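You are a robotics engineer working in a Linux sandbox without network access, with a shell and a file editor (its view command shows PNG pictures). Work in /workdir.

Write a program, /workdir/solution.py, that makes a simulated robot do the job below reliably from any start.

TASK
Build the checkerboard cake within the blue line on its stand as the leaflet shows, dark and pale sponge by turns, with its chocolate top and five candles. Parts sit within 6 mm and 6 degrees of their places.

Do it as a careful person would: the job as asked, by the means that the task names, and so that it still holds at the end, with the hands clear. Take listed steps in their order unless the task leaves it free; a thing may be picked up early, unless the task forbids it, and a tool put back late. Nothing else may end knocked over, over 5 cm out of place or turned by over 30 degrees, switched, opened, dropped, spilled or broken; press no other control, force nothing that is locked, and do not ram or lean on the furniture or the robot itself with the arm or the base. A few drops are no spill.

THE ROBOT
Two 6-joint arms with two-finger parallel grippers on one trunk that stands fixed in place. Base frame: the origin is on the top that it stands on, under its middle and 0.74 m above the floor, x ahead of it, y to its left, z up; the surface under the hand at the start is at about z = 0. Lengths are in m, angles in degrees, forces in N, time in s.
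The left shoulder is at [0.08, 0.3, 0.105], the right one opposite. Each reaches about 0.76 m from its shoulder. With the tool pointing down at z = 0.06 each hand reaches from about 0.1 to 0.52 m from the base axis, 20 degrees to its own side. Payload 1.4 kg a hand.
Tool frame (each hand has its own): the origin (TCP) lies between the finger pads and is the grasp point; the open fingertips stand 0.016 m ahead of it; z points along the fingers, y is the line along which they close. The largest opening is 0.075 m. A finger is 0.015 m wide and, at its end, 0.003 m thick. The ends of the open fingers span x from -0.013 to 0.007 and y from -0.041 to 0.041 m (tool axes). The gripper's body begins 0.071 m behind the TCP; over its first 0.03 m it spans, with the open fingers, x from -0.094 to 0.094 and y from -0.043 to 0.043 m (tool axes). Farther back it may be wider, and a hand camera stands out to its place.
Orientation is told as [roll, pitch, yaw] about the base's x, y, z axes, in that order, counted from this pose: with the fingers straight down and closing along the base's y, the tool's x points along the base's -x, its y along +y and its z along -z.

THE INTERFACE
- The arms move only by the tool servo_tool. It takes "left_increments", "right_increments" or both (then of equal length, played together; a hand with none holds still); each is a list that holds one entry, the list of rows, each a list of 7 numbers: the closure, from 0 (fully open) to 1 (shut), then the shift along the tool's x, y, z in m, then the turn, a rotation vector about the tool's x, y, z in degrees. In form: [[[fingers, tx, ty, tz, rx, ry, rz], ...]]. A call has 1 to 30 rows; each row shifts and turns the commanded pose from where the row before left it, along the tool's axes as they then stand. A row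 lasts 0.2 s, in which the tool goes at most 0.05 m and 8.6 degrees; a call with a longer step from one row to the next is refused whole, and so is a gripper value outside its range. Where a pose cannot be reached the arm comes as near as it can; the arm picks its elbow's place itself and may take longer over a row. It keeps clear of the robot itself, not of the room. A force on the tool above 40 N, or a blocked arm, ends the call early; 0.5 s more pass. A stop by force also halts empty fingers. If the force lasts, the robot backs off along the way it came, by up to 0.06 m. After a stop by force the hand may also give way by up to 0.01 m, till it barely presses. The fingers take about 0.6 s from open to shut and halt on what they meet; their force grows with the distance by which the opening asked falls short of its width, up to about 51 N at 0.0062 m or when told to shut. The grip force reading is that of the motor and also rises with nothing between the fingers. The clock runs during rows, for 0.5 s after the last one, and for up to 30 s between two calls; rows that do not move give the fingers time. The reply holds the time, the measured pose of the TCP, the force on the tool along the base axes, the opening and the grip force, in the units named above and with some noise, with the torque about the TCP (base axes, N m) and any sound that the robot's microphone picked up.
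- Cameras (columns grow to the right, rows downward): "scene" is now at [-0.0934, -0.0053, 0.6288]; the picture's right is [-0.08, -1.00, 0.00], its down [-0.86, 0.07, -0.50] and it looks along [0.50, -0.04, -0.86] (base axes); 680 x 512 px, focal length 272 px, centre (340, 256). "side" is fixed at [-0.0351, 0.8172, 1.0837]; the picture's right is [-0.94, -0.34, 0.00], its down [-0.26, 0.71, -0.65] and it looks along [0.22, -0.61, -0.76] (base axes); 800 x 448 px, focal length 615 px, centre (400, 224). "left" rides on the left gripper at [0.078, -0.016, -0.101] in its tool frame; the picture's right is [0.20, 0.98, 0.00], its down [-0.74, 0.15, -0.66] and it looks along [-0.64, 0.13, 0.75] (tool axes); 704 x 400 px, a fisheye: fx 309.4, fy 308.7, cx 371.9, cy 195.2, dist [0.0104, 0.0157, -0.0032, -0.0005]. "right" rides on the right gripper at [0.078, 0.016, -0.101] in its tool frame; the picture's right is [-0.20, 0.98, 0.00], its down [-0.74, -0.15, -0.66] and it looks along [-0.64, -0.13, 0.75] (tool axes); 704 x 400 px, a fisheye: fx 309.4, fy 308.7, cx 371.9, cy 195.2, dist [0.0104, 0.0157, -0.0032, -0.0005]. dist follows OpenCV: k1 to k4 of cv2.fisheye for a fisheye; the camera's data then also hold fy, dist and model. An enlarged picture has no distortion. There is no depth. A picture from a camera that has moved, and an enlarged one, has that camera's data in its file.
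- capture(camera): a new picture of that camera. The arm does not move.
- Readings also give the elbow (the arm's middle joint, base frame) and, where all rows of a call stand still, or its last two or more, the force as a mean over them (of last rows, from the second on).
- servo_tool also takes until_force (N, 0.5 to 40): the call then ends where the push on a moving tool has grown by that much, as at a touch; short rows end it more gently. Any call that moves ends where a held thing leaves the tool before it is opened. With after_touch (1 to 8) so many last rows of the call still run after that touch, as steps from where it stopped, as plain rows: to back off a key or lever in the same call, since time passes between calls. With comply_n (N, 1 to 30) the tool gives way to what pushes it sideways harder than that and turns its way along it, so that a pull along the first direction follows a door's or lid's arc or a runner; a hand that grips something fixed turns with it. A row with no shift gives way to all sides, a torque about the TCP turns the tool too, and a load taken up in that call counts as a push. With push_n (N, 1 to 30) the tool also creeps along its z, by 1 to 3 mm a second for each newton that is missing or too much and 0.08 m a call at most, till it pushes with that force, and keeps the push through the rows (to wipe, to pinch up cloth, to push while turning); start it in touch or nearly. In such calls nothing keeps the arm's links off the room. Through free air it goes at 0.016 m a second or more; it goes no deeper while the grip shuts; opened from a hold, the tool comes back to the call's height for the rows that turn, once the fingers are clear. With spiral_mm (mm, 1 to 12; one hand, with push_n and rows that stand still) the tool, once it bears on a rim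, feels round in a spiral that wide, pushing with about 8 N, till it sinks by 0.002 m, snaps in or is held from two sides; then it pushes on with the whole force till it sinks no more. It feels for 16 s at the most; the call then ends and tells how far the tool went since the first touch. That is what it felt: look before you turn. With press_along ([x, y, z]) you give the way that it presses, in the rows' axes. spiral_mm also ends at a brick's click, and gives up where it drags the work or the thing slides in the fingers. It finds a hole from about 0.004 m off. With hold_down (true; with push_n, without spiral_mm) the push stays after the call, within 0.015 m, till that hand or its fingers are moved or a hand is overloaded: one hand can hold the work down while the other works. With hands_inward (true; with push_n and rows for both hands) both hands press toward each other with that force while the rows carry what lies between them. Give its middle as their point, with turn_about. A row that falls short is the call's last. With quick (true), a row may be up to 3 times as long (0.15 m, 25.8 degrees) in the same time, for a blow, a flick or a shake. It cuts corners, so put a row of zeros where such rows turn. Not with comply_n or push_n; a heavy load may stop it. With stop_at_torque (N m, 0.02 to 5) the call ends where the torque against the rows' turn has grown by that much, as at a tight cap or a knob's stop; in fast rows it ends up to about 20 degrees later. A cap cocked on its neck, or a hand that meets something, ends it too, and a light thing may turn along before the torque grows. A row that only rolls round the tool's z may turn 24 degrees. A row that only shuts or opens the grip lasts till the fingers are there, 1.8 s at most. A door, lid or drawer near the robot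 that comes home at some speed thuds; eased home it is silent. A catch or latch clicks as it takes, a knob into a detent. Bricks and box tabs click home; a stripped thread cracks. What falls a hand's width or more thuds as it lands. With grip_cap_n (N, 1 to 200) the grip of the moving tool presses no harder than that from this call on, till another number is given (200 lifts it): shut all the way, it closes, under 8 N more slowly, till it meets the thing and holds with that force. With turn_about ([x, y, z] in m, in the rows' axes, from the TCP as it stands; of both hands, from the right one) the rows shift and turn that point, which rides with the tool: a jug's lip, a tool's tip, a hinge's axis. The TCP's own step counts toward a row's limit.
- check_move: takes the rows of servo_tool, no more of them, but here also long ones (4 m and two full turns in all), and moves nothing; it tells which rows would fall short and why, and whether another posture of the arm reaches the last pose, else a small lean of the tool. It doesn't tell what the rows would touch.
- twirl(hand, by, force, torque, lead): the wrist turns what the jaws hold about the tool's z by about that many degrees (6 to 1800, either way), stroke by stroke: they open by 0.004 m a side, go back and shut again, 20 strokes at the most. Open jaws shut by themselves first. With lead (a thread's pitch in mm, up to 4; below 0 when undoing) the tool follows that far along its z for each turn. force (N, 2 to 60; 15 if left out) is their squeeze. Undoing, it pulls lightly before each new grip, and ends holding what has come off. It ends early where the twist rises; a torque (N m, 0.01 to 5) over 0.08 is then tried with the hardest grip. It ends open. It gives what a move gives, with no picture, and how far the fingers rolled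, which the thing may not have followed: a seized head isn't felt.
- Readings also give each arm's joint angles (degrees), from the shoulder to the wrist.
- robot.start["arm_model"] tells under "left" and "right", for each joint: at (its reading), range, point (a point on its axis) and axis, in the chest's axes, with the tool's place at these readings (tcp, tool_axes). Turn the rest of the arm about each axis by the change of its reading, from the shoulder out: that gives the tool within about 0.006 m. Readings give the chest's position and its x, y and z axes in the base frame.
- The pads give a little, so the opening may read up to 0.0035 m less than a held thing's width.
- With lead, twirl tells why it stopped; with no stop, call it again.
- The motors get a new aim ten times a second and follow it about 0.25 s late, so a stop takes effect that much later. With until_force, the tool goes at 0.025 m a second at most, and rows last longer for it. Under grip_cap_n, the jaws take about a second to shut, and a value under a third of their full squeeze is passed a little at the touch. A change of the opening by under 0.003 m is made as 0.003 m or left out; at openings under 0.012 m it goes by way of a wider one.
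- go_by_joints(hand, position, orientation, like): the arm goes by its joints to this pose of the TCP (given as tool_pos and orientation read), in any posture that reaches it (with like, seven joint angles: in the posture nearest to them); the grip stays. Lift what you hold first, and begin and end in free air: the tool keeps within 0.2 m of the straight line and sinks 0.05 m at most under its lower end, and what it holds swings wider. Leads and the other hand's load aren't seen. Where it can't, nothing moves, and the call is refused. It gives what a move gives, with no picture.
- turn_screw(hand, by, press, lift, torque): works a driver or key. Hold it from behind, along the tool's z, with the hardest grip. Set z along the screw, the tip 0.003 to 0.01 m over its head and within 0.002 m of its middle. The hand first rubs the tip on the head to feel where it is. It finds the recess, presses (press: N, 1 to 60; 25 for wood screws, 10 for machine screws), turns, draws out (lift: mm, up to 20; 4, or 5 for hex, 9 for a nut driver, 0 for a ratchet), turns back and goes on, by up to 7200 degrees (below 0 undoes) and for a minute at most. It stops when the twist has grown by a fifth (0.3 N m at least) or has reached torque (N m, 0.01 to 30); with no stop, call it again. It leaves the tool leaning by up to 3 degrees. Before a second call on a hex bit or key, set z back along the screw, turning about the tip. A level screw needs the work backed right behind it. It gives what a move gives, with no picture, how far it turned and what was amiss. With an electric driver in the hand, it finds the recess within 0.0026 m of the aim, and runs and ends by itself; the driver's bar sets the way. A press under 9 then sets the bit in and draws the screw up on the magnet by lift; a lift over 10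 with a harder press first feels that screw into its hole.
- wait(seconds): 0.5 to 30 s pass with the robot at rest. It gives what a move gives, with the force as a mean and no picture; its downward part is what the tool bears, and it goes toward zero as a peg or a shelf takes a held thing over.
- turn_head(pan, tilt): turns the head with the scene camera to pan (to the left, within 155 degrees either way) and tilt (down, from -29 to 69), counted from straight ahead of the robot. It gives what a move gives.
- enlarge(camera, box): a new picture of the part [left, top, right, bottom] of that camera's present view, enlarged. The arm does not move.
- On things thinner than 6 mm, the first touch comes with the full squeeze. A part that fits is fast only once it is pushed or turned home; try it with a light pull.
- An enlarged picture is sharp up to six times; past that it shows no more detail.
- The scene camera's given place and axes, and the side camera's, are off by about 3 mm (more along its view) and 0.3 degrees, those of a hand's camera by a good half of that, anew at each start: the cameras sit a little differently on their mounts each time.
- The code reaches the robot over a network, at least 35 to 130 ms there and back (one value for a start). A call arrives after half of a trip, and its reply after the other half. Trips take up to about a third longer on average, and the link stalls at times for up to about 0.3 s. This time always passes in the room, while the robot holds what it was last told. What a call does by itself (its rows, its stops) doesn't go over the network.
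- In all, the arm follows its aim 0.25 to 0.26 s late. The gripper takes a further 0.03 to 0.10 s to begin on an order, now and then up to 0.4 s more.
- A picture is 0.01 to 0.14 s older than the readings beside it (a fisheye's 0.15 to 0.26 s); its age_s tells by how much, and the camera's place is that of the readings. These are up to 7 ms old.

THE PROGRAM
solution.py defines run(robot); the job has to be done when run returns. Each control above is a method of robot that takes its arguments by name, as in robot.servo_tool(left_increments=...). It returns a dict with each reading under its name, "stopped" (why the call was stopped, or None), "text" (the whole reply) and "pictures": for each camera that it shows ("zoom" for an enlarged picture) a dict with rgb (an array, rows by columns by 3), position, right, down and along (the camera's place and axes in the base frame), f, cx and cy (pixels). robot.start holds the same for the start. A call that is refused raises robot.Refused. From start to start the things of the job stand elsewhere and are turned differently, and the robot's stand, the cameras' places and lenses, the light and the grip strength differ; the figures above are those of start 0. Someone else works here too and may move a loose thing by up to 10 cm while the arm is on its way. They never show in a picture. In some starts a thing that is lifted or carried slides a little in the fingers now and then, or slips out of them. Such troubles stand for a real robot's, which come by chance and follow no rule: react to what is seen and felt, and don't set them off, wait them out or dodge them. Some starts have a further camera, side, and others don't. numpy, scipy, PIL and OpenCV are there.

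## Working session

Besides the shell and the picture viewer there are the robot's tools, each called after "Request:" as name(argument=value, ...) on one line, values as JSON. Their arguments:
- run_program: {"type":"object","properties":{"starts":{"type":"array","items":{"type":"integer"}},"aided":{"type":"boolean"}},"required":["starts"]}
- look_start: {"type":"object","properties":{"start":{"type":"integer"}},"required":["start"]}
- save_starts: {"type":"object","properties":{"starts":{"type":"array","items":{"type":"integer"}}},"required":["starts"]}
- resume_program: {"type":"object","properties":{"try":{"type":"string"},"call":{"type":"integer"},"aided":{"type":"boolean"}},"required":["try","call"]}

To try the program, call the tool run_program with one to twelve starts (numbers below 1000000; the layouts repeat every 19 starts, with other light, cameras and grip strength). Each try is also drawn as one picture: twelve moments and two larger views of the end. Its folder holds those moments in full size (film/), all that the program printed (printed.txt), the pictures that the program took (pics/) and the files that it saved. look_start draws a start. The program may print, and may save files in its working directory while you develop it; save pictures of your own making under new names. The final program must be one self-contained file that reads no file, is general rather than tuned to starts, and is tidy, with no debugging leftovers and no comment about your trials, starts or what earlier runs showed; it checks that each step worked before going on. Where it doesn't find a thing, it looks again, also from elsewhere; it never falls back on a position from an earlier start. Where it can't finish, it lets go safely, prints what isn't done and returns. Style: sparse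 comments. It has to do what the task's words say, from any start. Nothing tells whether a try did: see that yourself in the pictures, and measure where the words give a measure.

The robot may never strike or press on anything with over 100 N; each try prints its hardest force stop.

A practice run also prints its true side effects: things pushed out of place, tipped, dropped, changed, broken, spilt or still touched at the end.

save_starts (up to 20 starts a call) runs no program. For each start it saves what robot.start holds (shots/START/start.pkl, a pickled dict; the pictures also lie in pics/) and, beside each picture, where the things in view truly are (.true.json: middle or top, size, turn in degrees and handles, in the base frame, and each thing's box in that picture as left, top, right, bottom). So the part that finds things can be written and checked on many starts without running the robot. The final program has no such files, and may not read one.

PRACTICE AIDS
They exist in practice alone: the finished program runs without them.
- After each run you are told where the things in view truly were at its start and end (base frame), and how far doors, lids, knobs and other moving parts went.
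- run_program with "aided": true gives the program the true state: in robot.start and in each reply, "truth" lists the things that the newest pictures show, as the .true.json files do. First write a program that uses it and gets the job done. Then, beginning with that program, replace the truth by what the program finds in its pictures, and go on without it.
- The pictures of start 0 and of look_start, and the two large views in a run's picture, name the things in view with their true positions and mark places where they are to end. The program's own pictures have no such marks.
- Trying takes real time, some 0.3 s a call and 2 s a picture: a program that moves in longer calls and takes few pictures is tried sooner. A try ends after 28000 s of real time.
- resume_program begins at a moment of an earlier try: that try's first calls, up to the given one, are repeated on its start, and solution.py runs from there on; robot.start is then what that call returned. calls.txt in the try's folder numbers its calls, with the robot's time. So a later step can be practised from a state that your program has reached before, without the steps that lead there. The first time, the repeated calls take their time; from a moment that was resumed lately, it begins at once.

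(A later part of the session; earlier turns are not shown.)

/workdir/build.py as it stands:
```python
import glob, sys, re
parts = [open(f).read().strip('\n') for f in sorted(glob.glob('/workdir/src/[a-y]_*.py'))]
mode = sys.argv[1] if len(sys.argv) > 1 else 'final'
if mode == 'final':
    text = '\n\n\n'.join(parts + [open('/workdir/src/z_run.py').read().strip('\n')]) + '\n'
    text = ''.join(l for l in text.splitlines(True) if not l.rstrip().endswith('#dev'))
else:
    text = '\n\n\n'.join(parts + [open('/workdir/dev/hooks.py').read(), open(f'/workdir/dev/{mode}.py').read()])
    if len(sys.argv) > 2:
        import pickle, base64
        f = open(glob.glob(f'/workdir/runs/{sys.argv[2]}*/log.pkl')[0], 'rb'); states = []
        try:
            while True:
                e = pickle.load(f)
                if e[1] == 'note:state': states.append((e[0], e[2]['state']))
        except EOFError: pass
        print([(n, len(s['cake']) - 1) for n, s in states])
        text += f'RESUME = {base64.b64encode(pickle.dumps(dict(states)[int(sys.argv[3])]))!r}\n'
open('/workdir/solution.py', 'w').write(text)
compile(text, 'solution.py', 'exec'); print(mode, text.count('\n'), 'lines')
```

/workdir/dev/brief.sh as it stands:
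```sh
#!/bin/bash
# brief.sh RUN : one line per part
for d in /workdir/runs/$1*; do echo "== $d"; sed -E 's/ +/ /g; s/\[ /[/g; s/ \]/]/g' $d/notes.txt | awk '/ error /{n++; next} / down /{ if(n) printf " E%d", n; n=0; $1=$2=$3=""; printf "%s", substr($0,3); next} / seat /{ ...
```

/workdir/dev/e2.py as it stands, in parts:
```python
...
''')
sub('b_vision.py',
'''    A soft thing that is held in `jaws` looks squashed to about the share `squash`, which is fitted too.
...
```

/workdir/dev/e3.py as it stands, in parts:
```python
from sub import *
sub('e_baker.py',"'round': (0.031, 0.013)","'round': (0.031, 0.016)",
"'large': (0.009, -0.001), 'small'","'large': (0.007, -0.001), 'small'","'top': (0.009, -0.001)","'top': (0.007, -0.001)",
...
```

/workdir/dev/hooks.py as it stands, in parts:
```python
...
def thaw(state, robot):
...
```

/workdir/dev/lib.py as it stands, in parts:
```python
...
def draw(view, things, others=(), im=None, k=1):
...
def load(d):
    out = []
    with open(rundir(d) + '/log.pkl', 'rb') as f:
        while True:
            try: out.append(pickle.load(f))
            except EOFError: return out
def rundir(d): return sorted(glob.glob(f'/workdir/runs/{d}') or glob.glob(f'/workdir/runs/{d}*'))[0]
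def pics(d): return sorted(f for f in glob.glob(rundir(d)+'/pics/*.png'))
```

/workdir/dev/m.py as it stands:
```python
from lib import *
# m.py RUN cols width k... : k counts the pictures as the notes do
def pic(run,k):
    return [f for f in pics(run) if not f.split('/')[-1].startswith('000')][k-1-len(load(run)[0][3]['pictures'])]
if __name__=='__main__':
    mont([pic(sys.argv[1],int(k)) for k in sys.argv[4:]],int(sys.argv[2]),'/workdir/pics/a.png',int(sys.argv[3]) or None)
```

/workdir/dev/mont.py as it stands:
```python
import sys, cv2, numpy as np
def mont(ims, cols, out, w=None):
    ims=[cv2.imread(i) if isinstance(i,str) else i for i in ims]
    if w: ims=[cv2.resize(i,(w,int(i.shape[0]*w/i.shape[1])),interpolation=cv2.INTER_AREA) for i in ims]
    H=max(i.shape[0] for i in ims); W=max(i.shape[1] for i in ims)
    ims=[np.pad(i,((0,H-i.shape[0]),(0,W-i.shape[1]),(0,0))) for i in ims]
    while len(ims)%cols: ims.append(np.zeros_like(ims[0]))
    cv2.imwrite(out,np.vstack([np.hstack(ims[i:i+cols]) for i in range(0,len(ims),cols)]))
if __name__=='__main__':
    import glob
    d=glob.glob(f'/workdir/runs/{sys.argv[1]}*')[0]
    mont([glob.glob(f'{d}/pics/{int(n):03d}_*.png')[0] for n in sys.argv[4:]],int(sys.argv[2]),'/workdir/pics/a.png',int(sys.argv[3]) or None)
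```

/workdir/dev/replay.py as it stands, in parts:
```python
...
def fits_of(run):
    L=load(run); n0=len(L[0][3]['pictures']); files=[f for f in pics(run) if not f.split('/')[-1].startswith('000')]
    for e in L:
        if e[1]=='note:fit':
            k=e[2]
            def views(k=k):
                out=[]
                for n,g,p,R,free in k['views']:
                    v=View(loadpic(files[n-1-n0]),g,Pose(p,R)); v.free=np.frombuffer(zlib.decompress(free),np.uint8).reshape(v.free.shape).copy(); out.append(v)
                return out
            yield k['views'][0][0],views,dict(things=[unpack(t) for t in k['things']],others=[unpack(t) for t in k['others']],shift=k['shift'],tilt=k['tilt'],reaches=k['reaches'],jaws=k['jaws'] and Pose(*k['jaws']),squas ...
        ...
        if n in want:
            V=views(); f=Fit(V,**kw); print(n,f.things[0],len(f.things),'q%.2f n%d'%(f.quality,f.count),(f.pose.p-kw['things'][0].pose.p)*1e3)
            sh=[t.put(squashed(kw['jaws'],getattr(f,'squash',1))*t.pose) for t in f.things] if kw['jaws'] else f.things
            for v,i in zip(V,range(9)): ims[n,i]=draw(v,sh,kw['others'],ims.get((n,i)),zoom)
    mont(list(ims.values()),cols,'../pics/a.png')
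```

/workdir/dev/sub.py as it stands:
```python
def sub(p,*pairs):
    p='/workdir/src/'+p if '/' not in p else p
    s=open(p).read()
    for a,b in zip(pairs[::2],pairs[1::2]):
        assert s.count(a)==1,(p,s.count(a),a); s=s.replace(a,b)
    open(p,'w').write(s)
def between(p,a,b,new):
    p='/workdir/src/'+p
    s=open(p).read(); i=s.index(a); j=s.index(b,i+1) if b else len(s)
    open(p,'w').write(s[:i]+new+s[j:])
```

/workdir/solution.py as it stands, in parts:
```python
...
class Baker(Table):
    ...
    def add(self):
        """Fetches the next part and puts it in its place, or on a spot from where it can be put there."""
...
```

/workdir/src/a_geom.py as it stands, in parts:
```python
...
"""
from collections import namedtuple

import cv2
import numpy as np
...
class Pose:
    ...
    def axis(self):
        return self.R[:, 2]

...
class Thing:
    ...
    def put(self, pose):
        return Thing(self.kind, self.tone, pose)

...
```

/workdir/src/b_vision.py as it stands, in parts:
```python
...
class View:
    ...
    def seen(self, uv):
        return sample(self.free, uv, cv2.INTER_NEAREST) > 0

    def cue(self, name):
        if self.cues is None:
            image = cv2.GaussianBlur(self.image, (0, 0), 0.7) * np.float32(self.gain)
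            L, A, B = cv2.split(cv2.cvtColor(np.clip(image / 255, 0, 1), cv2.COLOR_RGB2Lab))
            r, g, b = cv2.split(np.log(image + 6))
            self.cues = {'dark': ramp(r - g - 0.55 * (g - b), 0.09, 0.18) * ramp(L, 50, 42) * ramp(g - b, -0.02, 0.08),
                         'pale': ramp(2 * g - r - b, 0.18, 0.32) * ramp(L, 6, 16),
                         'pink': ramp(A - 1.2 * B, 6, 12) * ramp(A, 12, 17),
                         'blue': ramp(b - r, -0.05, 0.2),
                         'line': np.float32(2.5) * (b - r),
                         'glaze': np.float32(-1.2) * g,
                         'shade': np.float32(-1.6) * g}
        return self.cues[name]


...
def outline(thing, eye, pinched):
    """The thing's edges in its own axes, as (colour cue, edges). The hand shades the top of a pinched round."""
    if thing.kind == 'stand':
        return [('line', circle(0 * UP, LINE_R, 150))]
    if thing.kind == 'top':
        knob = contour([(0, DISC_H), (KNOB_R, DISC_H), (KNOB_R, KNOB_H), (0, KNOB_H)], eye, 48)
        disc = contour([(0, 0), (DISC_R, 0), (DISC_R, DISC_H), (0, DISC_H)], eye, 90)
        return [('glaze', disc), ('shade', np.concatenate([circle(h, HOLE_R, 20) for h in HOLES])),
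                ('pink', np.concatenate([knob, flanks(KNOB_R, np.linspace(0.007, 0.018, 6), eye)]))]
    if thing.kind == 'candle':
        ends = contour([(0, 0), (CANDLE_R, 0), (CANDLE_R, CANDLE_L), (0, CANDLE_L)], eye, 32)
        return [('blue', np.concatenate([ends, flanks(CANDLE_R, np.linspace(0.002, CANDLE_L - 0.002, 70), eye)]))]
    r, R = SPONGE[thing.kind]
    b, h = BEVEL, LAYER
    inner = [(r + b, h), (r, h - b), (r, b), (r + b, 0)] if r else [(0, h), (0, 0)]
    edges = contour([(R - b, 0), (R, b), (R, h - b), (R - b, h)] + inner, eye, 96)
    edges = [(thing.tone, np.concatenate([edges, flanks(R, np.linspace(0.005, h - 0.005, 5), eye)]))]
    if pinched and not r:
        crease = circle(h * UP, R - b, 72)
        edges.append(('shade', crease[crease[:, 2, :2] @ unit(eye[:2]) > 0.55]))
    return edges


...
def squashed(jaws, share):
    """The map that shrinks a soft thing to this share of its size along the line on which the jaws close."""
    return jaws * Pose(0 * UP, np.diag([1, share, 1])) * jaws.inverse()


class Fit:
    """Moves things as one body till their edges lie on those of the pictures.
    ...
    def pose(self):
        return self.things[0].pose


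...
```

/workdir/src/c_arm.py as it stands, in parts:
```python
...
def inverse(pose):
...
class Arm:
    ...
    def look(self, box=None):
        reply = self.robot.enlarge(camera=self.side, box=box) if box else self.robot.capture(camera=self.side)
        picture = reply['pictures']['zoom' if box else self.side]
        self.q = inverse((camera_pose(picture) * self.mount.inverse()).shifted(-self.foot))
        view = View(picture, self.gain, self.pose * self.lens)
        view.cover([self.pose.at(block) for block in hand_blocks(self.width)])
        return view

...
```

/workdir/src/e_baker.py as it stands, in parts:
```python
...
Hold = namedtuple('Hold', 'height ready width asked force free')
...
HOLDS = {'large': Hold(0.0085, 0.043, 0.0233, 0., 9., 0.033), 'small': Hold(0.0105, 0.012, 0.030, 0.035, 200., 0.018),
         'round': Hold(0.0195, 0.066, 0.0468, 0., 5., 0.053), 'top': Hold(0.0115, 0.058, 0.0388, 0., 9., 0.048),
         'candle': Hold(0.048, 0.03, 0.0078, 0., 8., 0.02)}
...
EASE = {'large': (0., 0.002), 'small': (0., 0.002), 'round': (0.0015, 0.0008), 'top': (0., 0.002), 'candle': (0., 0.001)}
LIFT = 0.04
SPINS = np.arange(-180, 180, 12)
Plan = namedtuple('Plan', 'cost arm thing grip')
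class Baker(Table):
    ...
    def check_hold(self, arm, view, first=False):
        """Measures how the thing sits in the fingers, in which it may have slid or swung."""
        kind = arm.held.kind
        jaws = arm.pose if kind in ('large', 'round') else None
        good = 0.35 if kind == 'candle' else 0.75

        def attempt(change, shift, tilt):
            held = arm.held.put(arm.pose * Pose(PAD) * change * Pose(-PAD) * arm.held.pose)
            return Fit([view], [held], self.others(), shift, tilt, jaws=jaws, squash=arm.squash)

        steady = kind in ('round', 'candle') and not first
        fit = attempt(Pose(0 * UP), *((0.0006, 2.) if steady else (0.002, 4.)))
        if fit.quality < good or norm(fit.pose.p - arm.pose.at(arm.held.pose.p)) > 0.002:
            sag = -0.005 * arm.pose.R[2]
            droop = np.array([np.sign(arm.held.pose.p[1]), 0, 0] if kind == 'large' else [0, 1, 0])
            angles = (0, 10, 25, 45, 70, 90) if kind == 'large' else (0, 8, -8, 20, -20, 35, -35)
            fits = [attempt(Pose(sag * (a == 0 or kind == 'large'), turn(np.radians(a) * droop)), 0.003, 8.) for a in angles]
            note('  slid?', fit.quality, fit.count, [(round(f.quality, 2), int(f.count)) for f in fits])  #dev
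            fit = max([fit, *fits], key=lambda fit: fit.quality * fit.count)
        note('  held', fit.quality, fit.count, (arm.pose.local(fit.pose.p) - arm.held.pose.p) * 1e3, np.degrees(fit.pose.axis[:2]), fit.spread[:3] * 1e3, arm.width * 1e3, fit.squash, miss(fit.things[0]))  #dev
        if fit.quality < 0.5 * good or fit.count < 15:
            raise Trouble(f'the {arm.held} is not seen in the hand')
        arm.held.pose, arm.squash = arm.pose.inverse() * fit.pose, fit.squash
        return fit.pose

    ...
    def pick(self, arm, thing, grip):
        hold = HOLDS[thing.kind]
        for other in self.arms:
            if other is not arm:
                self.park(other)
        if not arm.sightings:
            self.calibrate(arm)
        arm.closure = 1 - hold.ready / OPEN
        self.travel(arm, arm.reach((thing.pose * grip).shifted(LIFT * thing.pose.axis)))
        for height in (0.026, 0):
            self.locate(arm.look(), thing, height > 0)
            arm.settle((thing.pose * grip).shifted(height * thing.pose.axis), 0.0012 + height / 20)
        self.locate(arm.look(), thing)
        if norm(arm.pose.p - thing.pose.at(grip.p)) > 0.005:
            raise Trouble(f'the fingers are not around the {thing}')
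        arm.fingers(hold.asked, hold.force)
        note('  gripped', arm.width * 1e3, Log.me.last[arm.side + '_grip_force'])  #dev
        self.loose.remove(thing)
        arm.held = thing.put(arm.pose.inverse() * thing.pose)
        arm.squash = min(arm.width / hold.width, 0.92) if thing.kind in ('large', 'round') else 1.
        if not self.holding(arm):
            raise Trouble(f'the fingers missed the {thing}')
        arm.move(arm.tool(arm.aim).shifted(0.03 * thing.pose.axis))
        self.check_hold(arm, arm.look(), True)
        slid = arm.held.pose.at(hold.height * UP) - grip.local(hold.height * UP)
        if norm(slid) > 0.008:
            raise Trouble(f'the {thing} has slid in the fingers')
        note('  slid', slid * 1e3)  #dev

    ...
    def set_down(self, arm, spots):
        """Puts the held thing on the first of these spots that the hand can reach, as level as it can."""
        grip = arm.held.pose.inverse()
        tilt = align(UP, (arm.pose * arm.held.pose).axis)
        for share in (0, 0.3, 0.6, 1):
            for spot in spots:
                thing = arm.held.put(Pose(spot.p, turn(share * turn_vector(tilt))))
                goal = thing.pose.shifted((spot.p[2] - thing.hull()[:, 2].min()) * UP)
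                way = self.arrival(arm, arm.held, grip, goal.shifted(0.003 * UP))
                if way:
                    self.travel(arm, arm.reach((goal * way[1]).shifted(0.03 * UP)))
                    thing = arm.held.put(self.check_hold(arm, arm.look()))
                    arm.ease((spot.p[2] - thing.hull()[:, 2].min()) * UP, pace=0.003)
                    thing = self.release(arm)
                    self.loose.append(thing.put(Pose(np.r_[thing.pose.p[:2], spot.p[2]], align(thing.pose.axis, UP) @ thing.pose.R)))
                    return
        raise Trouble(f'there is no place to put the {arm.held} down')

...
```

Request:
resume_program(try="018_start15", call=177, aided=true)

```text
start 15: the program ran to its end; ended at 649 s after 151 calls; force stops 0; side effects: cake topper is still touched; picture: runs/019_start15/film.png
truly, at the start (base frame, m): cake stand middle [0.417, -0.27, 0.034], turned -90.0 degrees; chocolate sponge round middle [0.312, -0.43, 0.027], turned -90.0 degrees; small vanilla sponge ring middle [0.247, -0.65, 0.027], turned -180.0 degrees; large chocolate sponge ring middle [0.454, 0.09, 0.027], turned -90.0 degrees; vanilla sponge round middle [0.397, -0.43, 0.027], turned -90.0 degrees; small chocolate sponge ring middle [0.15, -0.486, 0.013], turned 105.0 degrees; large vanilla sponge ring middle [0.29, 0.09, 0.027], turned -90.0 degrees; chocolate sponge round middle [0.481, -0.452, 0.027], turned -139.0 degrees; small vanilla sponge ring middle [0.292, -0.07, 0.027], turned -90.0 degrees; large chocolate sponge ring middle [0.452, -0.075, 0.027], turned -90.0 degrees; chocolate cake top middle [0.442, -0.6, 0.026], turned -90.0 degrees; birthday candle middle [0.244, -0.19, 0.054], turned -90.0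 degrees; birthday candle middle [0.244, -0.235, 0.054], turned -90.0 degrees; birthday candle middle [0.244, -0.28, 0.054], turned -90.0 degrees; birthday candle middle [0.244, -0.325, 0.054], turned -90.0 degrees; birthday candle middle [0.244, -0.37, 0.054], turned -90.0 degrees
truly, at the end (base frame, m): cake stand middle [0.417, -0.27, 0.034], turned -90.0 degrees; chocolate sponge round middle [0.413, -0.271, 0.067], turned -66.0 degrees; small vanilla sponge ring middle [0.414, -0.271, 0.067], turned -119.0 degrees; large chocolate sponge ring middle [0.418, -0.269, 0.119], turned -127.0 degrees; vanilla sponge round middle [0.418, -0.27, 0.093], turned -64.0 degrees; small chocolate sponge ring middle [0.418, -0.269, 0.093], turned 167.0 degrees; large vanilla sponge ring middle [0.418, -0.269, 0.093], turned -135.0 degrees; chocolate sponge round middle [0.421, -0.268, 0.119], turned -116.0 degrees; small vanilla sponge ring middle [0.42, -0.269, 0.119], turned -148.0 degrees; large chocolate sponge ring middle [0.415, -0.27, 0.067], turned -109.0 degrees; chocolate cake top middle [0.474, -0.454, 0.053], turned -23.0 degrees; birthday candle middle [0.244, -0.19, 0.054], turned -90.0 degrees; birthday candle middle [0.244, -0.235, 0.054], turned -90.0 degrees; birthday candle middle [0.244, -0.28, 0.054], turned -90.0 degrees; birthday candle middle [0.244, -0.325, 0.054], turned -90.0 degrees; birthday candle middle [0.244, -0.37, 0.054], turned -90.0 degrees
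7 the pale small ring is not where it was
9 the dark top is not seen in the hand
9 the dark top is not seen in the hand
9 the dark top is not seen in the hand
gave up
```

```bash
cd /workdir; bash dev/brief.sh 019 400; sed -E 's/ +/ /g' runs/019_start15/notes.txt | sed -n '/PLAN dark top/,$p' | grep -v ' off ' | cut -c1-190 | head -40
```

```text
== /workdir/runs/019_start15

c0 p1 [0s cpu 1] pale round right 0.01 E3 [-0.6 -0.8 -1.] 0.46 17.88  seat 0.86 48.0 [0.1 -0.2 -0.4] 2.04 [100. 100. 100.] | true [418. -270. 93.] t0 
c24 p10 [125s cpu 4] dark large ring right 1.06 E3 [0.9 0.4 2.4] 1.05 -1.0  seat 0.92 119.4 [1.2 0.7 0.6] 0.53 [100.] | true [418. -269. 119.] t0 
c52 p19 [264s cpu 6] pale small ring right 0.03
  c54 p20 TROUBLE the pale small ring is not where it was  seat 0.0 0.0 [0. 0. 0.1] 0.04 [100. 26.2] | true [414. -271. 67.] t0 
c65 p25 [307s cpu 12] pale small ring right 0.03 slid? E3 [-0.7 0.3 -0.3] 0.47 16.0 slid? [0.4 0.1 0.2] 0.4 1.0  seat 0.95 87.25 [0. 0.3 1.3] 1.06 [100. 100.] | true [420. -269. 119.] t0 
c93 p35 [461s cpu 15] dark round right 0.1 slid? E4 [3.2 0.3 -0.5] 1.24 16.57 slid? E2 [1.7 0.1 -1.9] 0.29 16.0  seat 0.71 40.36 [-0.1 0. 0.7] 2.31 [100. 100. 100.] | true [421. -268. 119.] t0 
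c133 p48 [651s cpu 20] dark top right 0.88 slid? slid?
  c147 p53 TROUBLE the dark top is not seen in the hand slid?
  c149 p54 TROUBLE the dark top is not seen in the hand slid?
  c151 p55 TROUBLE the dark top is not seen in the hand
c133 p48 [651s cpu 20] PLAN dark top right 0.88 lean 20.0 None
c135 p49 locate dark top 0.86 172.74 [-1.1 1. 2.2] [ 0.9 -0.2] [0.1 0.1 0.2] | true [ 442. -600. 26.] t0 miss [ 1.2 -3.5 2.2]
c137 p50 locate dark top 0.79 161.43 [0.2 0. 0.1] [ 1.1 -0.2] [0.1 0.1 0.2] | true [ 442. -600. 26.] t0 miss [ 1.4 -3.5 2.3]
c140 p51 locate dark top 0.58 117.36 [0.8 0. 0.1] [ 1.1 -0. ] [0.1 0.1 0.1] | true [ 442. -600. 25.] t0 miss [ 2.3 -3.5 3.3]
c143 p51 gripped 32.2 6.9
c145 p52 slid? 0.37 60.32 [(np.float64(0.36), 60), (np.float64(0.11), 18), (np.float64(0.39), 63), (np.float64(0.14), 19), (np.float64(0.23), 34), (np.float64(0.13), 15), (np.float64(0.09), 
c145 p52 held 0.39 63.9 [-2.8 3.6 3.4] [-2. -2.6] [0.2 0.3 0.4] 31.7 1.0 | true [ 441. -597. 48.] t1 miss [ 5.1 -3.7 0.1]
c145 p52 slid [-2.1 4.3 4.6]
c147 p53 slid? 0.35 55.28 [(np.float64(0.36), 54), (np.float64(0.35), 55), (np.float64(0.35), 55), (np.float64(0.12), 19), (np.float64(0.18), 23), (np.float64(0.17), 20), (np.float64(0.18), 
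c147 p53 held 0.35 55.28 [ 0. -0.3 0.7] [1.8 0.6] [0.2 0.3 0.3] 31.7 1.0 | true [ 411. -276. 162.] t4 miss [ 3.8 1.9 -1.3]
c147 p53 TROUBLE the dark top is not seen in the hand
c149 p54 slid? 0.31 51.65 [(np.float64(0.3), 50), (np.float64(0.24), 44), (np.float64(0.31), 50), (np.float64(0.12), 23), (np.float64(0.28), 43), (np.float64(0.11), 14), (np.float64(0.12), 2
c149 p54 held 0.31 51.65 [ 0.5 0.1 -0. ] [0.8 0.2] [0.2 0.4 0.3] 31.7 1.0 | true [ 475. -454. 54.] t3 miss [ 4.1 0.3 -0.5]
c149 p54 TROUBLE the dark top is not seen in the hand
c151 p55 slid? 0.3 48.91 [(np.float64(0.27), 46), (np.float64(0.24), 41), (np.float64(0.3), 49), (np.float64(0.14), 25), (np.float64(0.3), 46), (np.float64(0.11), 15), (np.float64(0.12), 18)
c151 p55 held 0.3 49.94 [0.3 0. 0. ] [ 1. -0.1] [0.2 0.4 0.4] 31.7 1.0 | true [ 474. -454. 53.] t3 miss [ 4.7 0.6 -1.1]
c151 p55 TROUBLE the dark top is not seen in the hand
```

```bash
cd /workdir/dev; python3 replay.py 019_start15 2 1 50 51 52 53
```

```text
50 dark top 1 q0.12 n25 [ 2.67 -2.33 -6.3 ]
51 dark top 1 q0.06 n11 [-3.52  2.57  6.08]
52 dark top 1 q0.68 n103 [-0.16 -1.39  0.09]
52 dark top 1 q0.68 n103 [-0.14 -1.42  5.06]
52 dark top 1 q0.68 n103 [ 1.26 -2.45 -0.09]
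52 dark top 1 q0.68 n103 [-1.57 -0.36  0.  ]
52 dark top 1 q0.21 n32 [ 2.06 -1.69 -1.54]
52 dark top 1 q0.68 n102 [-3.66  1.16 -0.59]
52 dark top 1 q0.18 n18 [-1.29  1.15 -5.05]
52 dark top 1 q0.18 n26 [ 2.46 -0.94 -1.68]
53 dark top 1 q0.40 n63 [ 0.01  0.07 -0.06]
53 dark top 1 q0.37 n59 [0.34 0.05 4.49]
53 dark top 1 q0.38 n61 [1.77 1.13 0.24]
53 dark top 1 q0.40 n63 [-1.73 -1.01 -0.67]
53 dark top 1 q0.19 n27 [-1.26  1.64  0.05]
53 dark top 1 q0.37 n56 [-3.6  -2.27 -1.4 ]
53 dark top 1 q0.15 n13 [-2.26  0.64 -3.21]
53 dark top 1 q0.15 n19 [-0.32 -2.15  0.45]
```

View /workdir/pics/a.png

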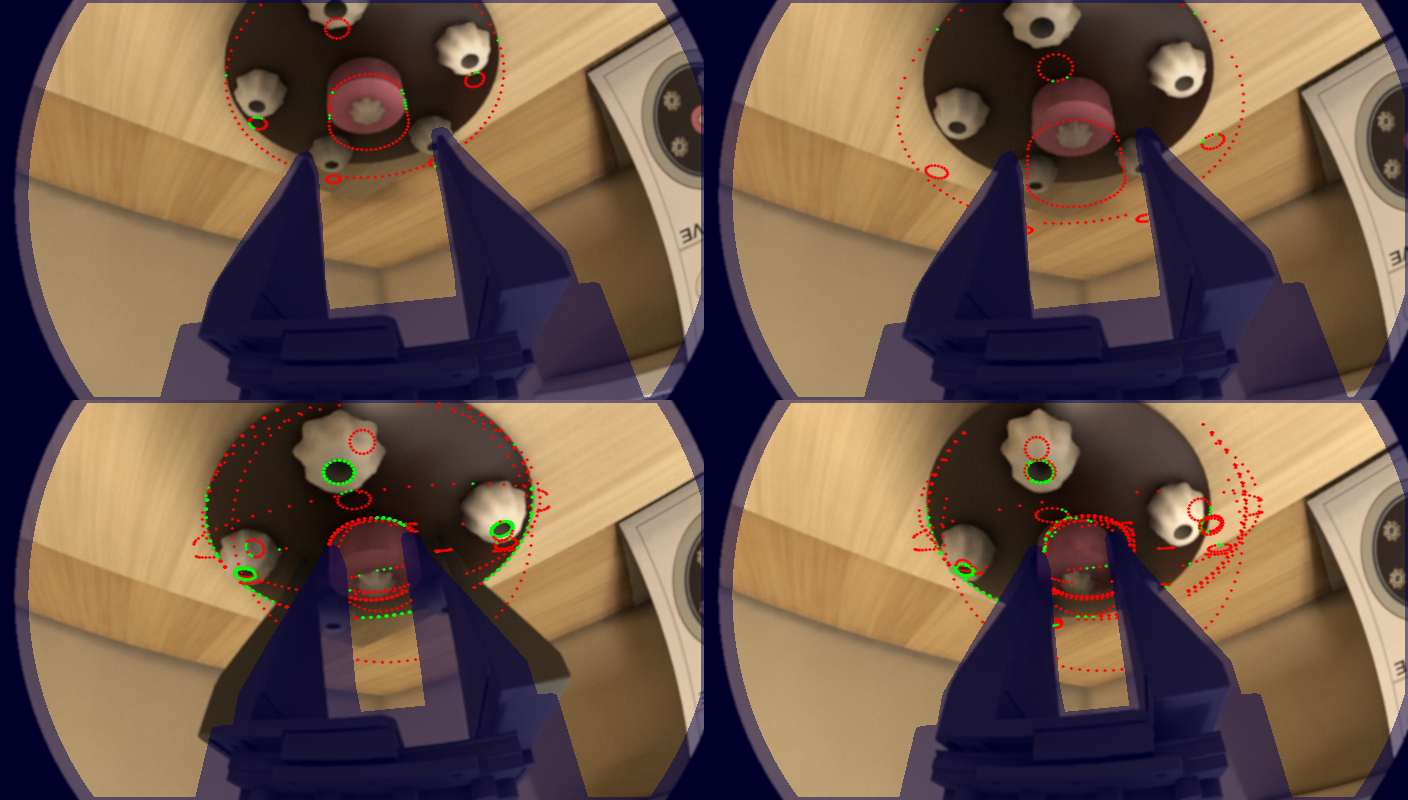

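```bash
cd /workdir; ls runs/019_start15/pics/*.png | head -4; ls runs/018_start15/pics/*.png | head -7; ls runs/019_start15/pics/*.png | wc -l;  cd dev; python3 -c "
from lib import *
for r in ('018_start15','019_start15'):
    L=load(r); print(sum(len(e[3].get('pictures',{})) for e in L), len(pics(r)), list(L[0][3]['pictures']))"
```

```text
runs/019_start15/pics/212_right.png
runs/019_start15/pics/214_right.png
runs/019_start15/pics/216_right.png
runs/019_start15/pics/219_right.png
runs/018_start15/pics/000_left.png
runs/018_start15/pics/000_right.png
runs/018_start15/pics/000_scene.png
runs/018_start15/pics/000_side.png
runs/018_start15/pics/005_zoom.png
runs/018_start15/pics/007_zoom.png
runs/018_start15/pics/009_zoom.png
55
96 96 ['scene', 'right', 'left', 'side']
55 55 ['right']
```

```bash
cd /workdir/dev; cat > e4.py <<'E'
from sub import *
sub('/workdir/dev/m.py',"[f for f in pics(run) if not f.split('/')[-1].startswith('000')][k-1-len(load(run)[0][3]['pictures'])]","pics(run)[k-1]")
sub('/workdir/dev/replay.py',"n0=len(L[0][3]['pictures']); files=[f for f in pics(run) if not f.split('/')[-1].startswith('000')]","n0=0; files=pics(run)")
sub('/workdir/dev/lib.py',"def pics(d): return sorted(f for f in glob.glob(rundir(d)+'/pics/*.png'))","def pics(d): return sorted(glob.glob(rundir(d)+'/pics/*.png'),key=lambda f:(int(f.split('/')[-1].split('_')[0]),f))")
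E
python3 e4.py
cat > t16.py <<'E'
from replay import *
run='019_start15'; ims=[]; seen=set()
for n,views,kw in fits_of(run):
    if n in (51,52,53,54) and n not in seen and kw['things'][0].kind=='top':
        seen.add(n); V=views()
        if n>51:
            if n==52:
                L=load(run); st=[e[2]['state'] for e in L if e[1]=='note:state'][-1]; b=thaw(st,None); lens=b.arms[0].lens
            kw['jaws']=V[0].pose*lens.inverse(); kw['squash']=.83; kw['shift']=.004; kw['tilt']=4
        f=Fit(V,**kw); print(n,'q%.2f n%d'%(f.quality,f.count),f.squash,f.pose.p*1e3,np.degrees(f.pose.axis[:2]),f.spread[:3]*1e3)
        sh=[t.put(squashed(kw['jaws'],f.squash)*t.pose) for t in f.things] if kw['jaws'] else f.things
        ims.append(draw(V[0],sh,kw['others'],None,1.5)[:450,200:900])
mont(ims,2,'../pics/a.png')
E
python3 t16.py
```

```text
51 q0.58 n117 1.0 [ 444.03 -603.45   16.33] [ 1.06 -0.03] [0.15 0.14 0.13]
52 q0.80 n121 0.8213719056443965 [ 439.37 -601.5    39.89] [ 2.09 -1.06] [0.24 0.32 0.32]
53 q0.68 n91 0.8218836667315704 [ 412.69 -280.99  153.5 ] [1.86 4.51] [0.24 0.43 0.38]
54 q0.71 n109 0.825366027288839 [ 477.86 -460.43   45.45] [0.7  4.14] [0.21 0.37 0.35]
```

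View /workdir/pics/a.png

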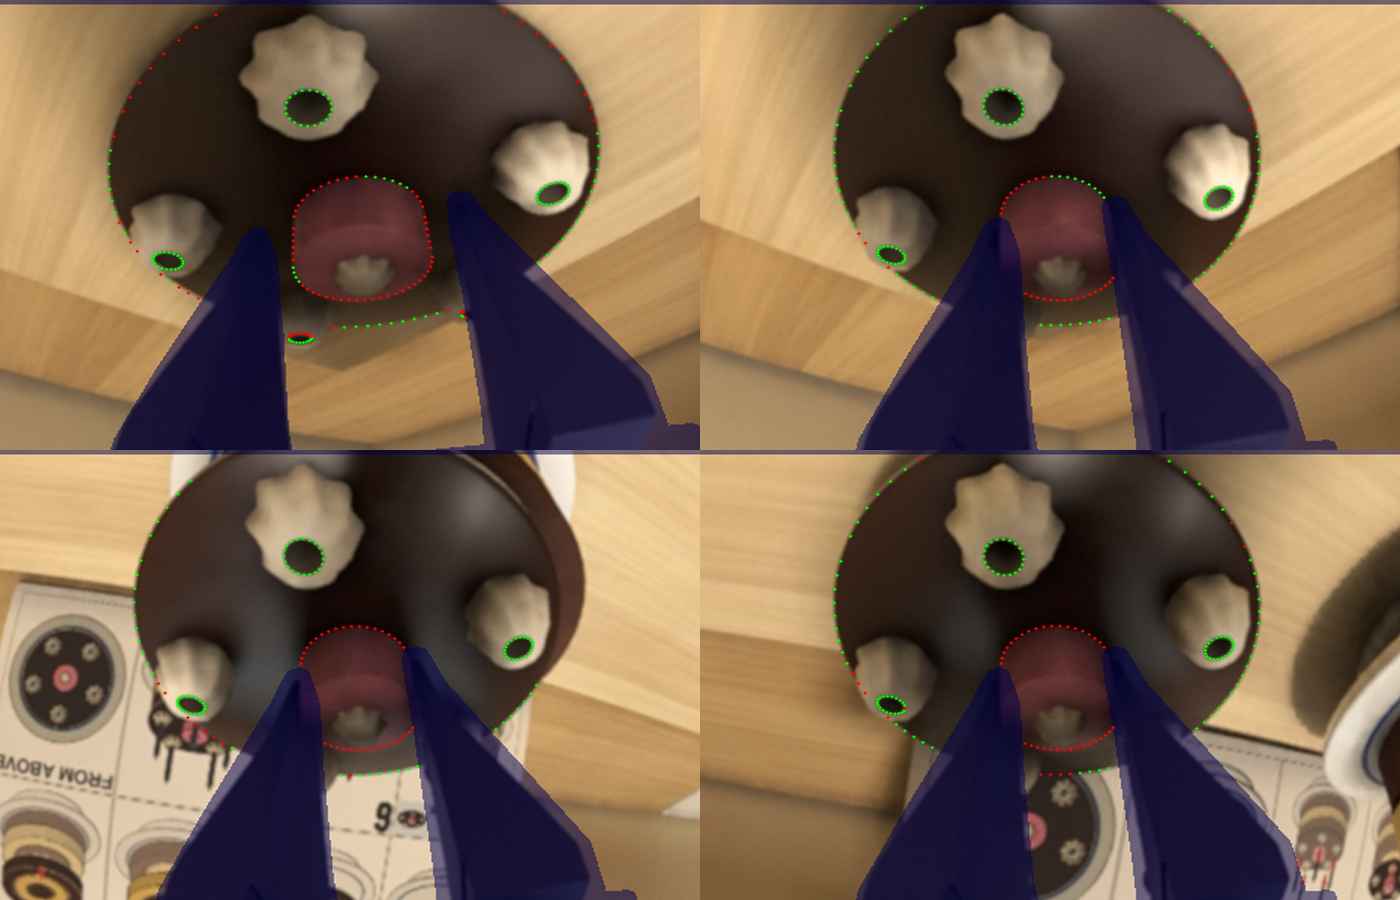

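```bash
cd /workdir/dev; cat > e5.py <<'E'
from sub import *
sub('e_baker.py',"jaws = arm.pose if kind in ('large', 'round') else None","jaws = arm.pose if kind in SOFT else None",
"if thing.kind in ('large', 'round') else 1.","if thing.kind in SOFT else 1.",
"LIFT = 0.04\n","SOFT = ('large', 'round', 'top')\nLIFT = 0.04\n",
"'top': Hold(0.0115, 0.058, 0.0388, 0., 9., 0.048)","'top': Hold(0.0125, 0.058, 0.0388, 0., 6., 0.048)",
"good = 0.35 if kind == 'candle' else 0.75","good = {'candle': 0.35, 'top': 0.6}.get(kind, 0.7)",
'''                    thing = arm.held.put(self.check_hold(arm, arm.look()))
''','''                    with suppress(Trouble):
                        self.check_hold(arm, arm.look())
                    thing = arm.held.put(arm.pose * arm.held.pose)
''')
sub('a_geom.py',"from collections import namedtuple\n","from collections import namedtuple\nfrom contextlib import suppress\n")
sub('b_vision.py',"('pink', np.concatenate([knob","('knob', np.concatenate([knob","""                         'line': np""","""                         'knob': r + b - 2 * g,
                         'line': np""")
E
python3 e5.py; python3 t16.py; cd ..; python3 build.py x_full 019_start15 133
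```

```text
51 q0.78 n158 1.0 [ 444.1  -603.49   16.45] [0.89 0.09] [0.15 0.14 0.13]
52 q0.84 n129 0.8200813035674248 [ 439.3  -601.42   40.01] [ 2.09 -1.05] [0.24 0.31 0.3 ]
53 q0.75 n100 0.8198409574280782 [ 412.54 -281.01  153.67] [1.87 4.53] [0.23 0.4  0.35]
54 q0.78 n120 0.8235115283745894 [ 477.76 -460.46   45.62] [0.67 4.14] [0.21 0.36 0.33]
[(0, 5), (24, 6), (52, 7), (65, 7), (93, 8), (133, 9)]
x_full 1354 lines
```

```bash
cd /workdir; sed -n '1,3p;131,135p' runs/019_start15/calls.txt; tail -2 runs/019_start15/calls.txt
```

```text
1 4.1 s servo_tool
2 7.7 s servo_tool
3 8.8 s turn_head
131 262.9 s servo_tool
132 264.2 s servo_tool
133 266.5 s servo_tool
134 266.6 s capture
135 273.2 s servo_tool
327 648.8 s servo_tool
328 648.9 s capture
```

Request:
resume_program(try="019_start15", call=310, aided=true)

```text
start 15: the program ran to its end; ended at 1043 s after 216 calls; force stops 0; side effects: none; picture: runs/020_start15/film.png
truly, at the start (base frame, m): cake stand middle [0.417, -0.27, 0.034], turned -90.0 degrees; chocolate sponge round middle [0.312, -0.43, 0.027], turned -90.0 degrees; small vanilla sponge ring middle [0.247, -0.65, 0.027], turned -180.0 degrees; large chocolate sponge ring middle [0.454, 0.09, 0.027], turned -90.0 degrees; vanilla sponge round middle [0.397, -0.43, 0.027], turned -90.0 degrees; small chocolate sponge ring middle [0.15, -0.486, 0.013], turned 105.0 degrees; large vanilla sponge ring middle [0.29, 0.09, 0.027], turned -90.0 degrees; chocolate sponge round middle [0.481, -0.452, 0.027], turned -139.0 degrees; small vanilla sponge ring middle [0.292, -0.07, 0.027], turned -90.0 degrees; large chocolate sponge ring middle [0.452, -0.075, 0.027], turned -90.0 degrees; chocolate cake top middle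 [0.442, -0.6, 0.026], turned -90.0 degrees; birthday candle middle [0.244, -0.19, 0.054], turned -90.0 degrees; birthday candle middle [0.244, -0.235, 0.054], turned -90.0 degrees; birthday candle middle [0.244, -0.28, 0.054], turned -90.0 degrees; birthday candle middle [0.244, -0.325, 0.054], turned -90.0 degrees; birthday candle middle [0.244, -0.37, 0.054], turned -90.0 degrees
truly, at the end (base frame, m): cake stand middle [0.417, -0.27, 0.034], turned -90.0 degrees; chocolate sponge round middle [0.413, -0.271, 0.067], turned -66.0 degrees; small vanilla sponge ring middle [0.414, -0.271, 0.067], turned -119.0 degrees; large chocolate sponge ring middle [0.418, -0.269, 0.119], turned -127.0 degrees; vanilla sponge round middle [0.418, -0.27, 0.093], turned -64.0 degrees; small chocolate sponge ring middle [0.418, -0.269, 0.093], turned 167.0 degrees; large vanilla sponge ring middle [0.418, -0.269, 0.093], turned -135.0 degrees; chocolate sponge round middle [0.421, -0.268, 0.119], turned -116.0 degrees; small vanilla sponge ring middle [0.42, -0.269, 0.119], turned -148.0 degrees; large chocolate sponge ring middle [0.415, -0.27, 0.067], turned -109.0 degrees; chocolate cake top middle [0.416, -0.267, 0.144], turned -18.0 degrees; birthday candle middle [0.221, -0.451, 0.018], turned 65.0 degrees; birthday candle middle [0.244, -0.235, 0.054], turned -90.0 degrees; birthday candle middle [0.244, -0.28, 0.054], turned -90.0 degrees; birthday candle middle [0.244, -0.325, 0.054], turned -90.0 degrees; birthday candle middle [0.417, -0.443, 0.018], turned -123.0 degrees
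10 the fingers missed the candle
10 the candle cannot be lined up
10 the fingers missed the candle
10 the fingers missed the candle
10 the fingers missed the candle
gave up
```

```bash
cd /workdir; sed -E 's/ +/ /g' runs/020_start15/notes.txt | grep -v -E ' off |survey|review|stand|^c[0-9]+ p[0-9]+ candle' | sed -E 's/np.float64//g' | cut -c1-175 | head -90
```

```text
c0 p1 [0s cpu 1] PLAN dark top right 0.88 lean 20.0 None
c2 p2 locate dark top 0.88 173.92 [-1.1 0.8 1.9] [ 0.8 -0.2] [0.1 0.1 0.2] | true [ 442. -600. 26.] t0 miss [ 1.3 -3.6 1.9]
c4 p3 locate dark top 0.81 167.79 [0.4 0.4 0.2] [ 1. -0.1] [0.1 0.1 0.2] | true [ 442. -600. 26.] t0 miss [ 1.7 -3.2 2.1]
c6 p4 locate dark top 0.71 144.97 [ 0.1 -0.4 0.6] [0.8 0.1] [0.1 0.1 0.1] | true [ 442. -600. 25.] t0 miss [ 1.7 -3.5 3.7]
c8 p4 gripped 33.4 3.8
c10 p5 held 0.88 134.85 [ 0.6 -0.9 -1.7] [ 2.1 -0.9] [0.2 0.3 0.3] 33.1 0.86 | true [ 439. -597. 47.] t1 miss [-0.2 -3.3 5.2]
c10 p5 slid [ 1.3 -0.2 -1.8]
c12 p6 held 0.73 99.95 [-0. -0.1 0.2] [1.5 0.5] [0.4 0.5 0.4] 33.1 0.86 | true [ 413. -272. 158.] t0 miss [ 1.7 -2.4 2.5]
c12 p6 cake 0.57 19.94 [0.3 2.8 0.8] [ 0.1 -0.2] [0.7 0.3 1. ] | true [ 417. -270. 34.] t0 miss [0.5 0.4 0.2]
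c12 p6 error [-3.4 -4.5 9.3] 1.59
c17 p7 held 0.74 86.97 [ 0.4 -0. -0. ] [1.3 0.7] [0.4 0.5 0.5] 33.1 0.86 | true [ 414. -267. 147.] t0 miss [ 2.6 -3.2 3. ]
c17 p7 cake 0.69 38.67 [ 0.4 -0.9 0.5] [ 0.1 -0.2] [0.6 0.3 0.3] | true [ 417. -270. 34.] t0 miss [ 0.9 -0.5 0.8]
c17 p7 error [-1.8 0.4 -1.8] 1.45
c20 p8 held 0.73 87.75 [-0. -0. -0.] [ 0.1 -0.1] [0.4 0.5 0.5] 33.1 0.86 | true [ 414. -268. 148.] t2 miss [ 3. -3.4 3.2]
c20 p8 cake 0.72 37.4 [ 0. -0.7 -0.1] [ 0.1 -0.1] [0.6 0.3 0.4] | true [ 417. -270. 34.] t0 miss [ 1. -1.2 0.7]
c20 p8 error [-1.2 -0. -0.4] 0.21
c22 p9 held 0.73 88.27 [ 0. 0. -0.] [0.2 0. ] [0.4 0.5 0.5] 33.1 0.86 | true [ 415. -269. 149.] t2 miss [ 2.2 -3.1 2.5]
c22 p9 cake 0.73 34.35 [ 0.1 0.4 -0.1] [ 0.2 -0.2] [0.7 0.3 0.5] | true [ 417. -270. 34.] t0 miss [ 1. -0.8 0.6]
c22 p9 error [-1.2 -1. -0.1] 0.17
c24 p10 held 0.73 89.01 [-0. -0. 0.] [-0. -0.2] [0.4 0.5 0.5] 33.1 0.86 | true [ 415. -268. 149.] t2 miss [ 2.8 -3.2 3. ]
c24 p10 cake 0.74 34.26 [ 0. 0.2 -0.1] [ 0.2 -0.1] [0.7 0.3 0.4] | true [ 417. -270. 34.] t0 miss [ 1. -0.6 0.5]
c24 p10 error [-0.6 -0.4 0.5] 0.27
c25 p10 eased [0.3 1. 3.4] [ 0.1 -0.3 -0.3 0.1 0.1 -0.2]
c26 p11 held 0.72 78.46 [ 0.6 -0.1 -0.1] [1.5 0.9] [0.5 0.5 0.5] 33.1 0.86 | true [ 416. -267. 144.] t0 miss [ 2.4 -3.1 2. ]
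c26 p11 cake 0.72 44.09 [ 0. 0.1 -0.1] [ 0.1 -0.1] [0.5 0.2 0.3] | true [ 417. -270. 34.] t0 miss [ 1.1 -0.5 0.4]
c26 p11 down [-0.1 0.3 2.6] 1.66 -1.0
c30 p12 cake 0.59 54.82 [-0.6 -1.3 -0.6] [ 0. -0.1] [0.3 0.2 1.7] | true [ 417. -270. 34.] t0 miss [ 0.5 -1.7 -0.2]
c30 p12 seat 0.85 150.31 [0.5 2.9 0.5] 0.67 [] | true [ 416. -267. 144.] t0 miss [ 2.2 -2. 0.3]
c30 p12 [112s cpu 5] PLAN candle right 1.32 lean 28.0 None
c32 p13 locate candle 0.34 54.78 [14. 8. 1.2] [-0. -0.1] [1.5 0.5 1.8] | true [ 244. -190. 54.] t0 miss [19.9 4.8 1.2]
c35 p14 locate candle 0.33 52.68 [-0.3 -0.6 0.9] [-0.1 -0.1] [1.4 0.4 1.7] | true [ 244. -190. 54.] t0 miss [19.6 4.2 2.1]
c37 p15 locate candle 0.28 44.41 [2.4 1.2 1.7] [-0.2 -0. ] [1.8 0.6 1.7] | true [ 244. -190. 54.] t0 miss [21.8 5.5 3.8]
c39 p15 gripped 4.1 9.5
c39 p15 TROUBLE the fingers missed the candle
c45 p17 seat 0.0 0.31 [ 0. 0. -0.] 0.48 [] | true [ 244. -280. 54.] t0 miss [228.8 11.8 117.2]
c65 p24 [204s cpu 16] PLAN candle right 1.46 lean 28.0 None
c66 p24 TEXT None ['heard: thud']
c67 p25 locate candle 0.42 67.84 [ 7.2 -9.6 0.7] [0.2 0.3] [1.1 1.1 1.7] | true [ 244. -370. 54.] t0 miss [ 11.9 -13.8 0.7]
c69 p26 locate candle 0.38 60.7 [ 1.1 -0. 0.9] [0.2 0.5] [1.1 1. 1.7] | true [ 244. -370. 54.] t0 miss [ 13. -13.7 1.7]
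c71 p27 locate candle 0.37 59.32 [-0.7 -0.1 1.3] [0.2 0.6] [1.2 1.1 1.5] | true [ 244. -370. 54.] t0 miss [ 12.3 -13.7 3. ]
c73 p27 gripped 5.3 8.9
c75 p28 held 0.44 39.6 [-0.5 -0.2 -0.9] [-1.9 0.4] [1. 0.9 1.3] 5.3 1.0 | true [ 243. -370. 81.] t1 miss [ 10.2 -12.2 4.2]
c75 p28 slid [ 1.2 -2.6 -2.7]
c77 p29 held 0.39 36.4 [ 0. 0.2 -0. ] [-0.3 -0.4] [0.4 0.4 0.5] 5.3 1.0 | true [ 456. -269. 206.] t2 miss [13. -3.5 0.8]
c77 p29 cake 0.8 65.55 [-1.6 -0. -0.8] [ 0.6 -0.2] [0.8 0.4 0.6] | true [ 417. -270. 34.] t0 miss [-1.7 -1.3 -0.8]
c77 p29 last 0.8 65.47 [-0. -0. 0.] rel [ 0.5 2.9 78. ] 0.02 [0.1 0.2 0. ] | true [ 416. -267. 144.] t0 miss [ 0.9 -1.8 -0.8]
c77 p29 error [-3. -3.3 18. ] 0.88
c82 p30 held 0.42 39.36 [ 0.1 -0.2 -0.1] [ 0.5 -0.2] [0.4 0.4 0.5] 5.3 1.0 | true [ 457. -265. 186.] t4 miss [13.1 -4.4 1. ]
c82 p30 cake 0.85 85.35 [-0.9 -0.8 1. ] [ 1.1 -0.2] [0.5 0.2 0.3] | true [ 417. -270. 34.] t0 miss [-2.8 -2.1 0.2]
c82 p30 last 0.84 85.11 [-0. -0. 0.] rel [ 0.5 2.9 78. ] 0.01 [0.1 0.1 0. ] | true [ 416. -267. 144.] t0 miss [ 0.8 -2.7 0.2]
c82 p30 error [-2.2 0.5 -2.5] 0.55
c87 p31 held 0.4 37.26 [ 0.2 -0.3 -0.1] [1. 0.1] [0.4 0.4 0.5] 5.1 1.0 | true [ 458. -265. 187.] t6 miss [13.1 -4.3 0.8]
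c87 p31 cake 0.8 78.15 [-0.1 -0.3 -0.1] [ 1. -0.3] [0.5 0.3 0.4] | true [ 417. -270. 34.] t0 miss [-2.8 -2.5 0.1]
c87 p31 last 0.8 78.15 [-0. 0. 0.] rel [ 0.5 2.9 78. ] 0.01 [0.1 0.1 0. ] | true [ 416. -267. 144.] t0 miss [ 0.6 -3.1 0.1]
c87 p31 error [-1.3 0.7 -1.5] 0.43
c92 p32 held 0.4 38.0 [ 0.1 -0.1 -0.1] [0.8 0. ] [0.4 0.4 0.5] 5.1 1.0 | true [ 458. -265. 187.] t6 miss [12.8 -3.9 0.6]
c92 p32 cake 0.81 80.49 [0.1 0.5 0.1] [ 1. -0.1] [0.5 0.3 0.4] | true [ 417. -270. 34.] t0 miss [-2.7 -2. 0.2]
c92 p32 last 0.81 80.61 [-0. -0. 0.] rel [ 0.5 2.9 78. ] 0.08 [0.1 0.1 0. ] | true [ 416. -267. 144.] t0 miss [ 0.6 -2.2 0.2]
c92 p32 error [-1.5 0.2 -1.8] 0.17
c97 p33 held 0.43 41.06 [ 0.2 -0. -0. ] [1. 0.2] [0.4 0.4 0.5] 5.1 1.0 | true [ 457. -265. 186.] t7 miss [12.7 -3.9 0.9]
c97 p33 cake 0.81 83.31 [-0.3 -0.2 0.3] [ 1. -0.2] [0.5 0.2 0.3] | true [ 417. -270. 34.] t0 miss [-3. -2.1 0.5]
c97 p33 last 0.81 83.32 [-0. -0. 0.] rel [ 0.5 2.9 78. ] 0.1 [0.1 0.1 0. ] | true [ 416. -267. 144.] t0 miss [ 0.4 -2.7 0.5]
c97 p33 error [-2.5 0.6 -2.8] 0.42
c102 p34 held 0.38 36.78 [ 0.1 0.1 -0. ] [ 1.3 -0. ] [0.4 0.4 0.6] 5.1 1.0 | true [ 459. -266. 185.] t8 miss [11.6 -3.7 0.6]
c102 p34 cake 0.84 81.49 [ 0.3 0.5 -0.3] [ 0.8 -0.2] [0.5 0.3 0.4] | true [ 417. -270. 34.] t0 miss [-2.7 -1.7 0.2]
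c102 p34 last 0.84 81.46 [ 0. 0. -0.] rel [ 0.5 2.9 78. ] 0.06 [0.1 0.1 0. ] | true [ 416. -267. 144.] t0 miss [ 0.4 -2.2 0.2]
c102 p34 error [-1.7 -0.6 -4. ] 0.54
c107 p35 held 0.4 39.13 [ 0.2 -0.1 -0. ] [ 0.8 -0.1] [0.4 0.3 0.5] 5.1 1.0 | true [ 458. -265. 186.] t8 miss [11.7 -4.4 0.7]
c107 p35 cake 0.8 80.84 [-0.1 -0.5 -0. ] [ 0.9 -0.3] [0.5 0.3 0.4] | true [ 417. -270. 34.] t0 miss [-2.8 -2.2 0.1]
c107 p35 last 0.8 80.89 [-0. 0. 0.] rel [ 0.5 2.9 78. ] 0.01 [0.1 0.1 0. ] | true [ 416. -267. 144.] t0 miss [ 0.4 -2.7 0.1]
c107 p35 error [-2.3 0.4 -2.9] 0.15
c111 p35 TROUBLE the candle cannot be lined up
c113 p36 held 0.46 45.13 [ 0. -0.2 -0. ] [1. 0.4] [0.4 0.3 0.5] 5.1 1.0 | true [ 387. -424. 75.] t8 miss [10.9 -8.6 1.7]
c114 p36 eased [1.6 0.1 0.1] [ 0. 0.4 -0.6 0.3 0.1 -0.3]
c121 p38 seat 0.01 0.88 [ 0. 0. -0.4] 1.03 [] | true [ 417. -443. 18.] t90 miss [ 55.9 175.2 152.8]
c141 p45 [440s cpu 31] PLAN candle right 1.32 lean 28.0 None
c143 p46 locate candle 0.35 55.8 [ 4.1 -5. -0.9] [0.5 0.6] [1.2 0.8 1.8] | true [ 417. -443. 18.] t90 miss [-26.1 16. 35.1]
c145 p47 locate candle 0.33 52.41 [ 1.5 -1.6 -1.6] [0.8 1. ] [1.3 0.8 1.8] | true [ 417. -443. 18.] t90 miss [-24.4 14.6 33.6]
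c148 p48 locate candle 0.3 48.46 [ 1.1 -0.8 -1.3] [1. 1.2] [1.5 0.9 1.7] | true [ 417. -443. 18.] t90 miss [-23.2 13.8 32.2]
c149 p48 gripped 0.0 7.9
c149 p48 TROUBLE the fingers missed the candle
c155 p50 seat 0.01 1.16 [-0. 0. -1.2] 0.62 [] | true [ 417. -443. 18.] t90 miss [ 55.6 174.9 152. ]
c175 p57 [522s cpu 43] PLAN candle right 1.32 lean 28.0 None
c177 p58 locate candle 0.35 56.22 [ 4.1 -4.8 -0.8] [0.2 0.2] [1.3 0.8 1.8] | true [ 417. -443. 18.] t90 miss [-26.3 15.9 35.2]
c179 p59 locate candle 0.35 55.92 [ 1. -1.5 -1.1] [0.5 0.5] [1.3 0.8 1.8] | true [ 417. -443. 18.] t90 miss [-25.2 14.5 34.2]
c181 p60 locate candle 0.32 51.65 [ 0.8 -0.2 -0.6] [0.3 0.2] [1.5 0.9 1.7] | true [ 417. -443. 18.] t90 miss [-24.4 14.1 33.5]
c182 p60 gripped 0.0 0.1
c182 p60 TROUBLE the fingers missed the candle
c188 p62 seat 0.01 0.87 [ 0. 0. -0.4] 0.56 [] | true [ 417. -443. 18.] t90 miss [ 55.7 174.9 152.8]
c208 p69 [602s cpu 54] PLAN candle right 1.32 lean 28.0 None
```

```bash
cd /workdir/dev; python3 replay.py 020_start15 2 1 11 13 15 25 28 31
```

```text
11 dark top 1 q0.72 n78 [-0.4  -0.42 -0.16]
11 stand 4 q0.72 n44 [ 0.03  0.11 -0.13]
13 candle 1 q0.34 n54 [8.46 2.48 1.15]
15 candle 1 q0.28 n44 [2.36 1.2  1.72]
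25 candle 1 q0.42 n67 [ 6.24 -6.09  0.75]
28 candle 1 q0.44 n39 [-0.14 -0.18  0.98]
31 candle 1 q0.40 n37 [-0.17 -0.3   0.  ]
31 stand 5 q0.80 n78 [-0.07 -0.33 -0.13]
31 dark top 1 q0.80 n78 [-0.  0.  0.]
```

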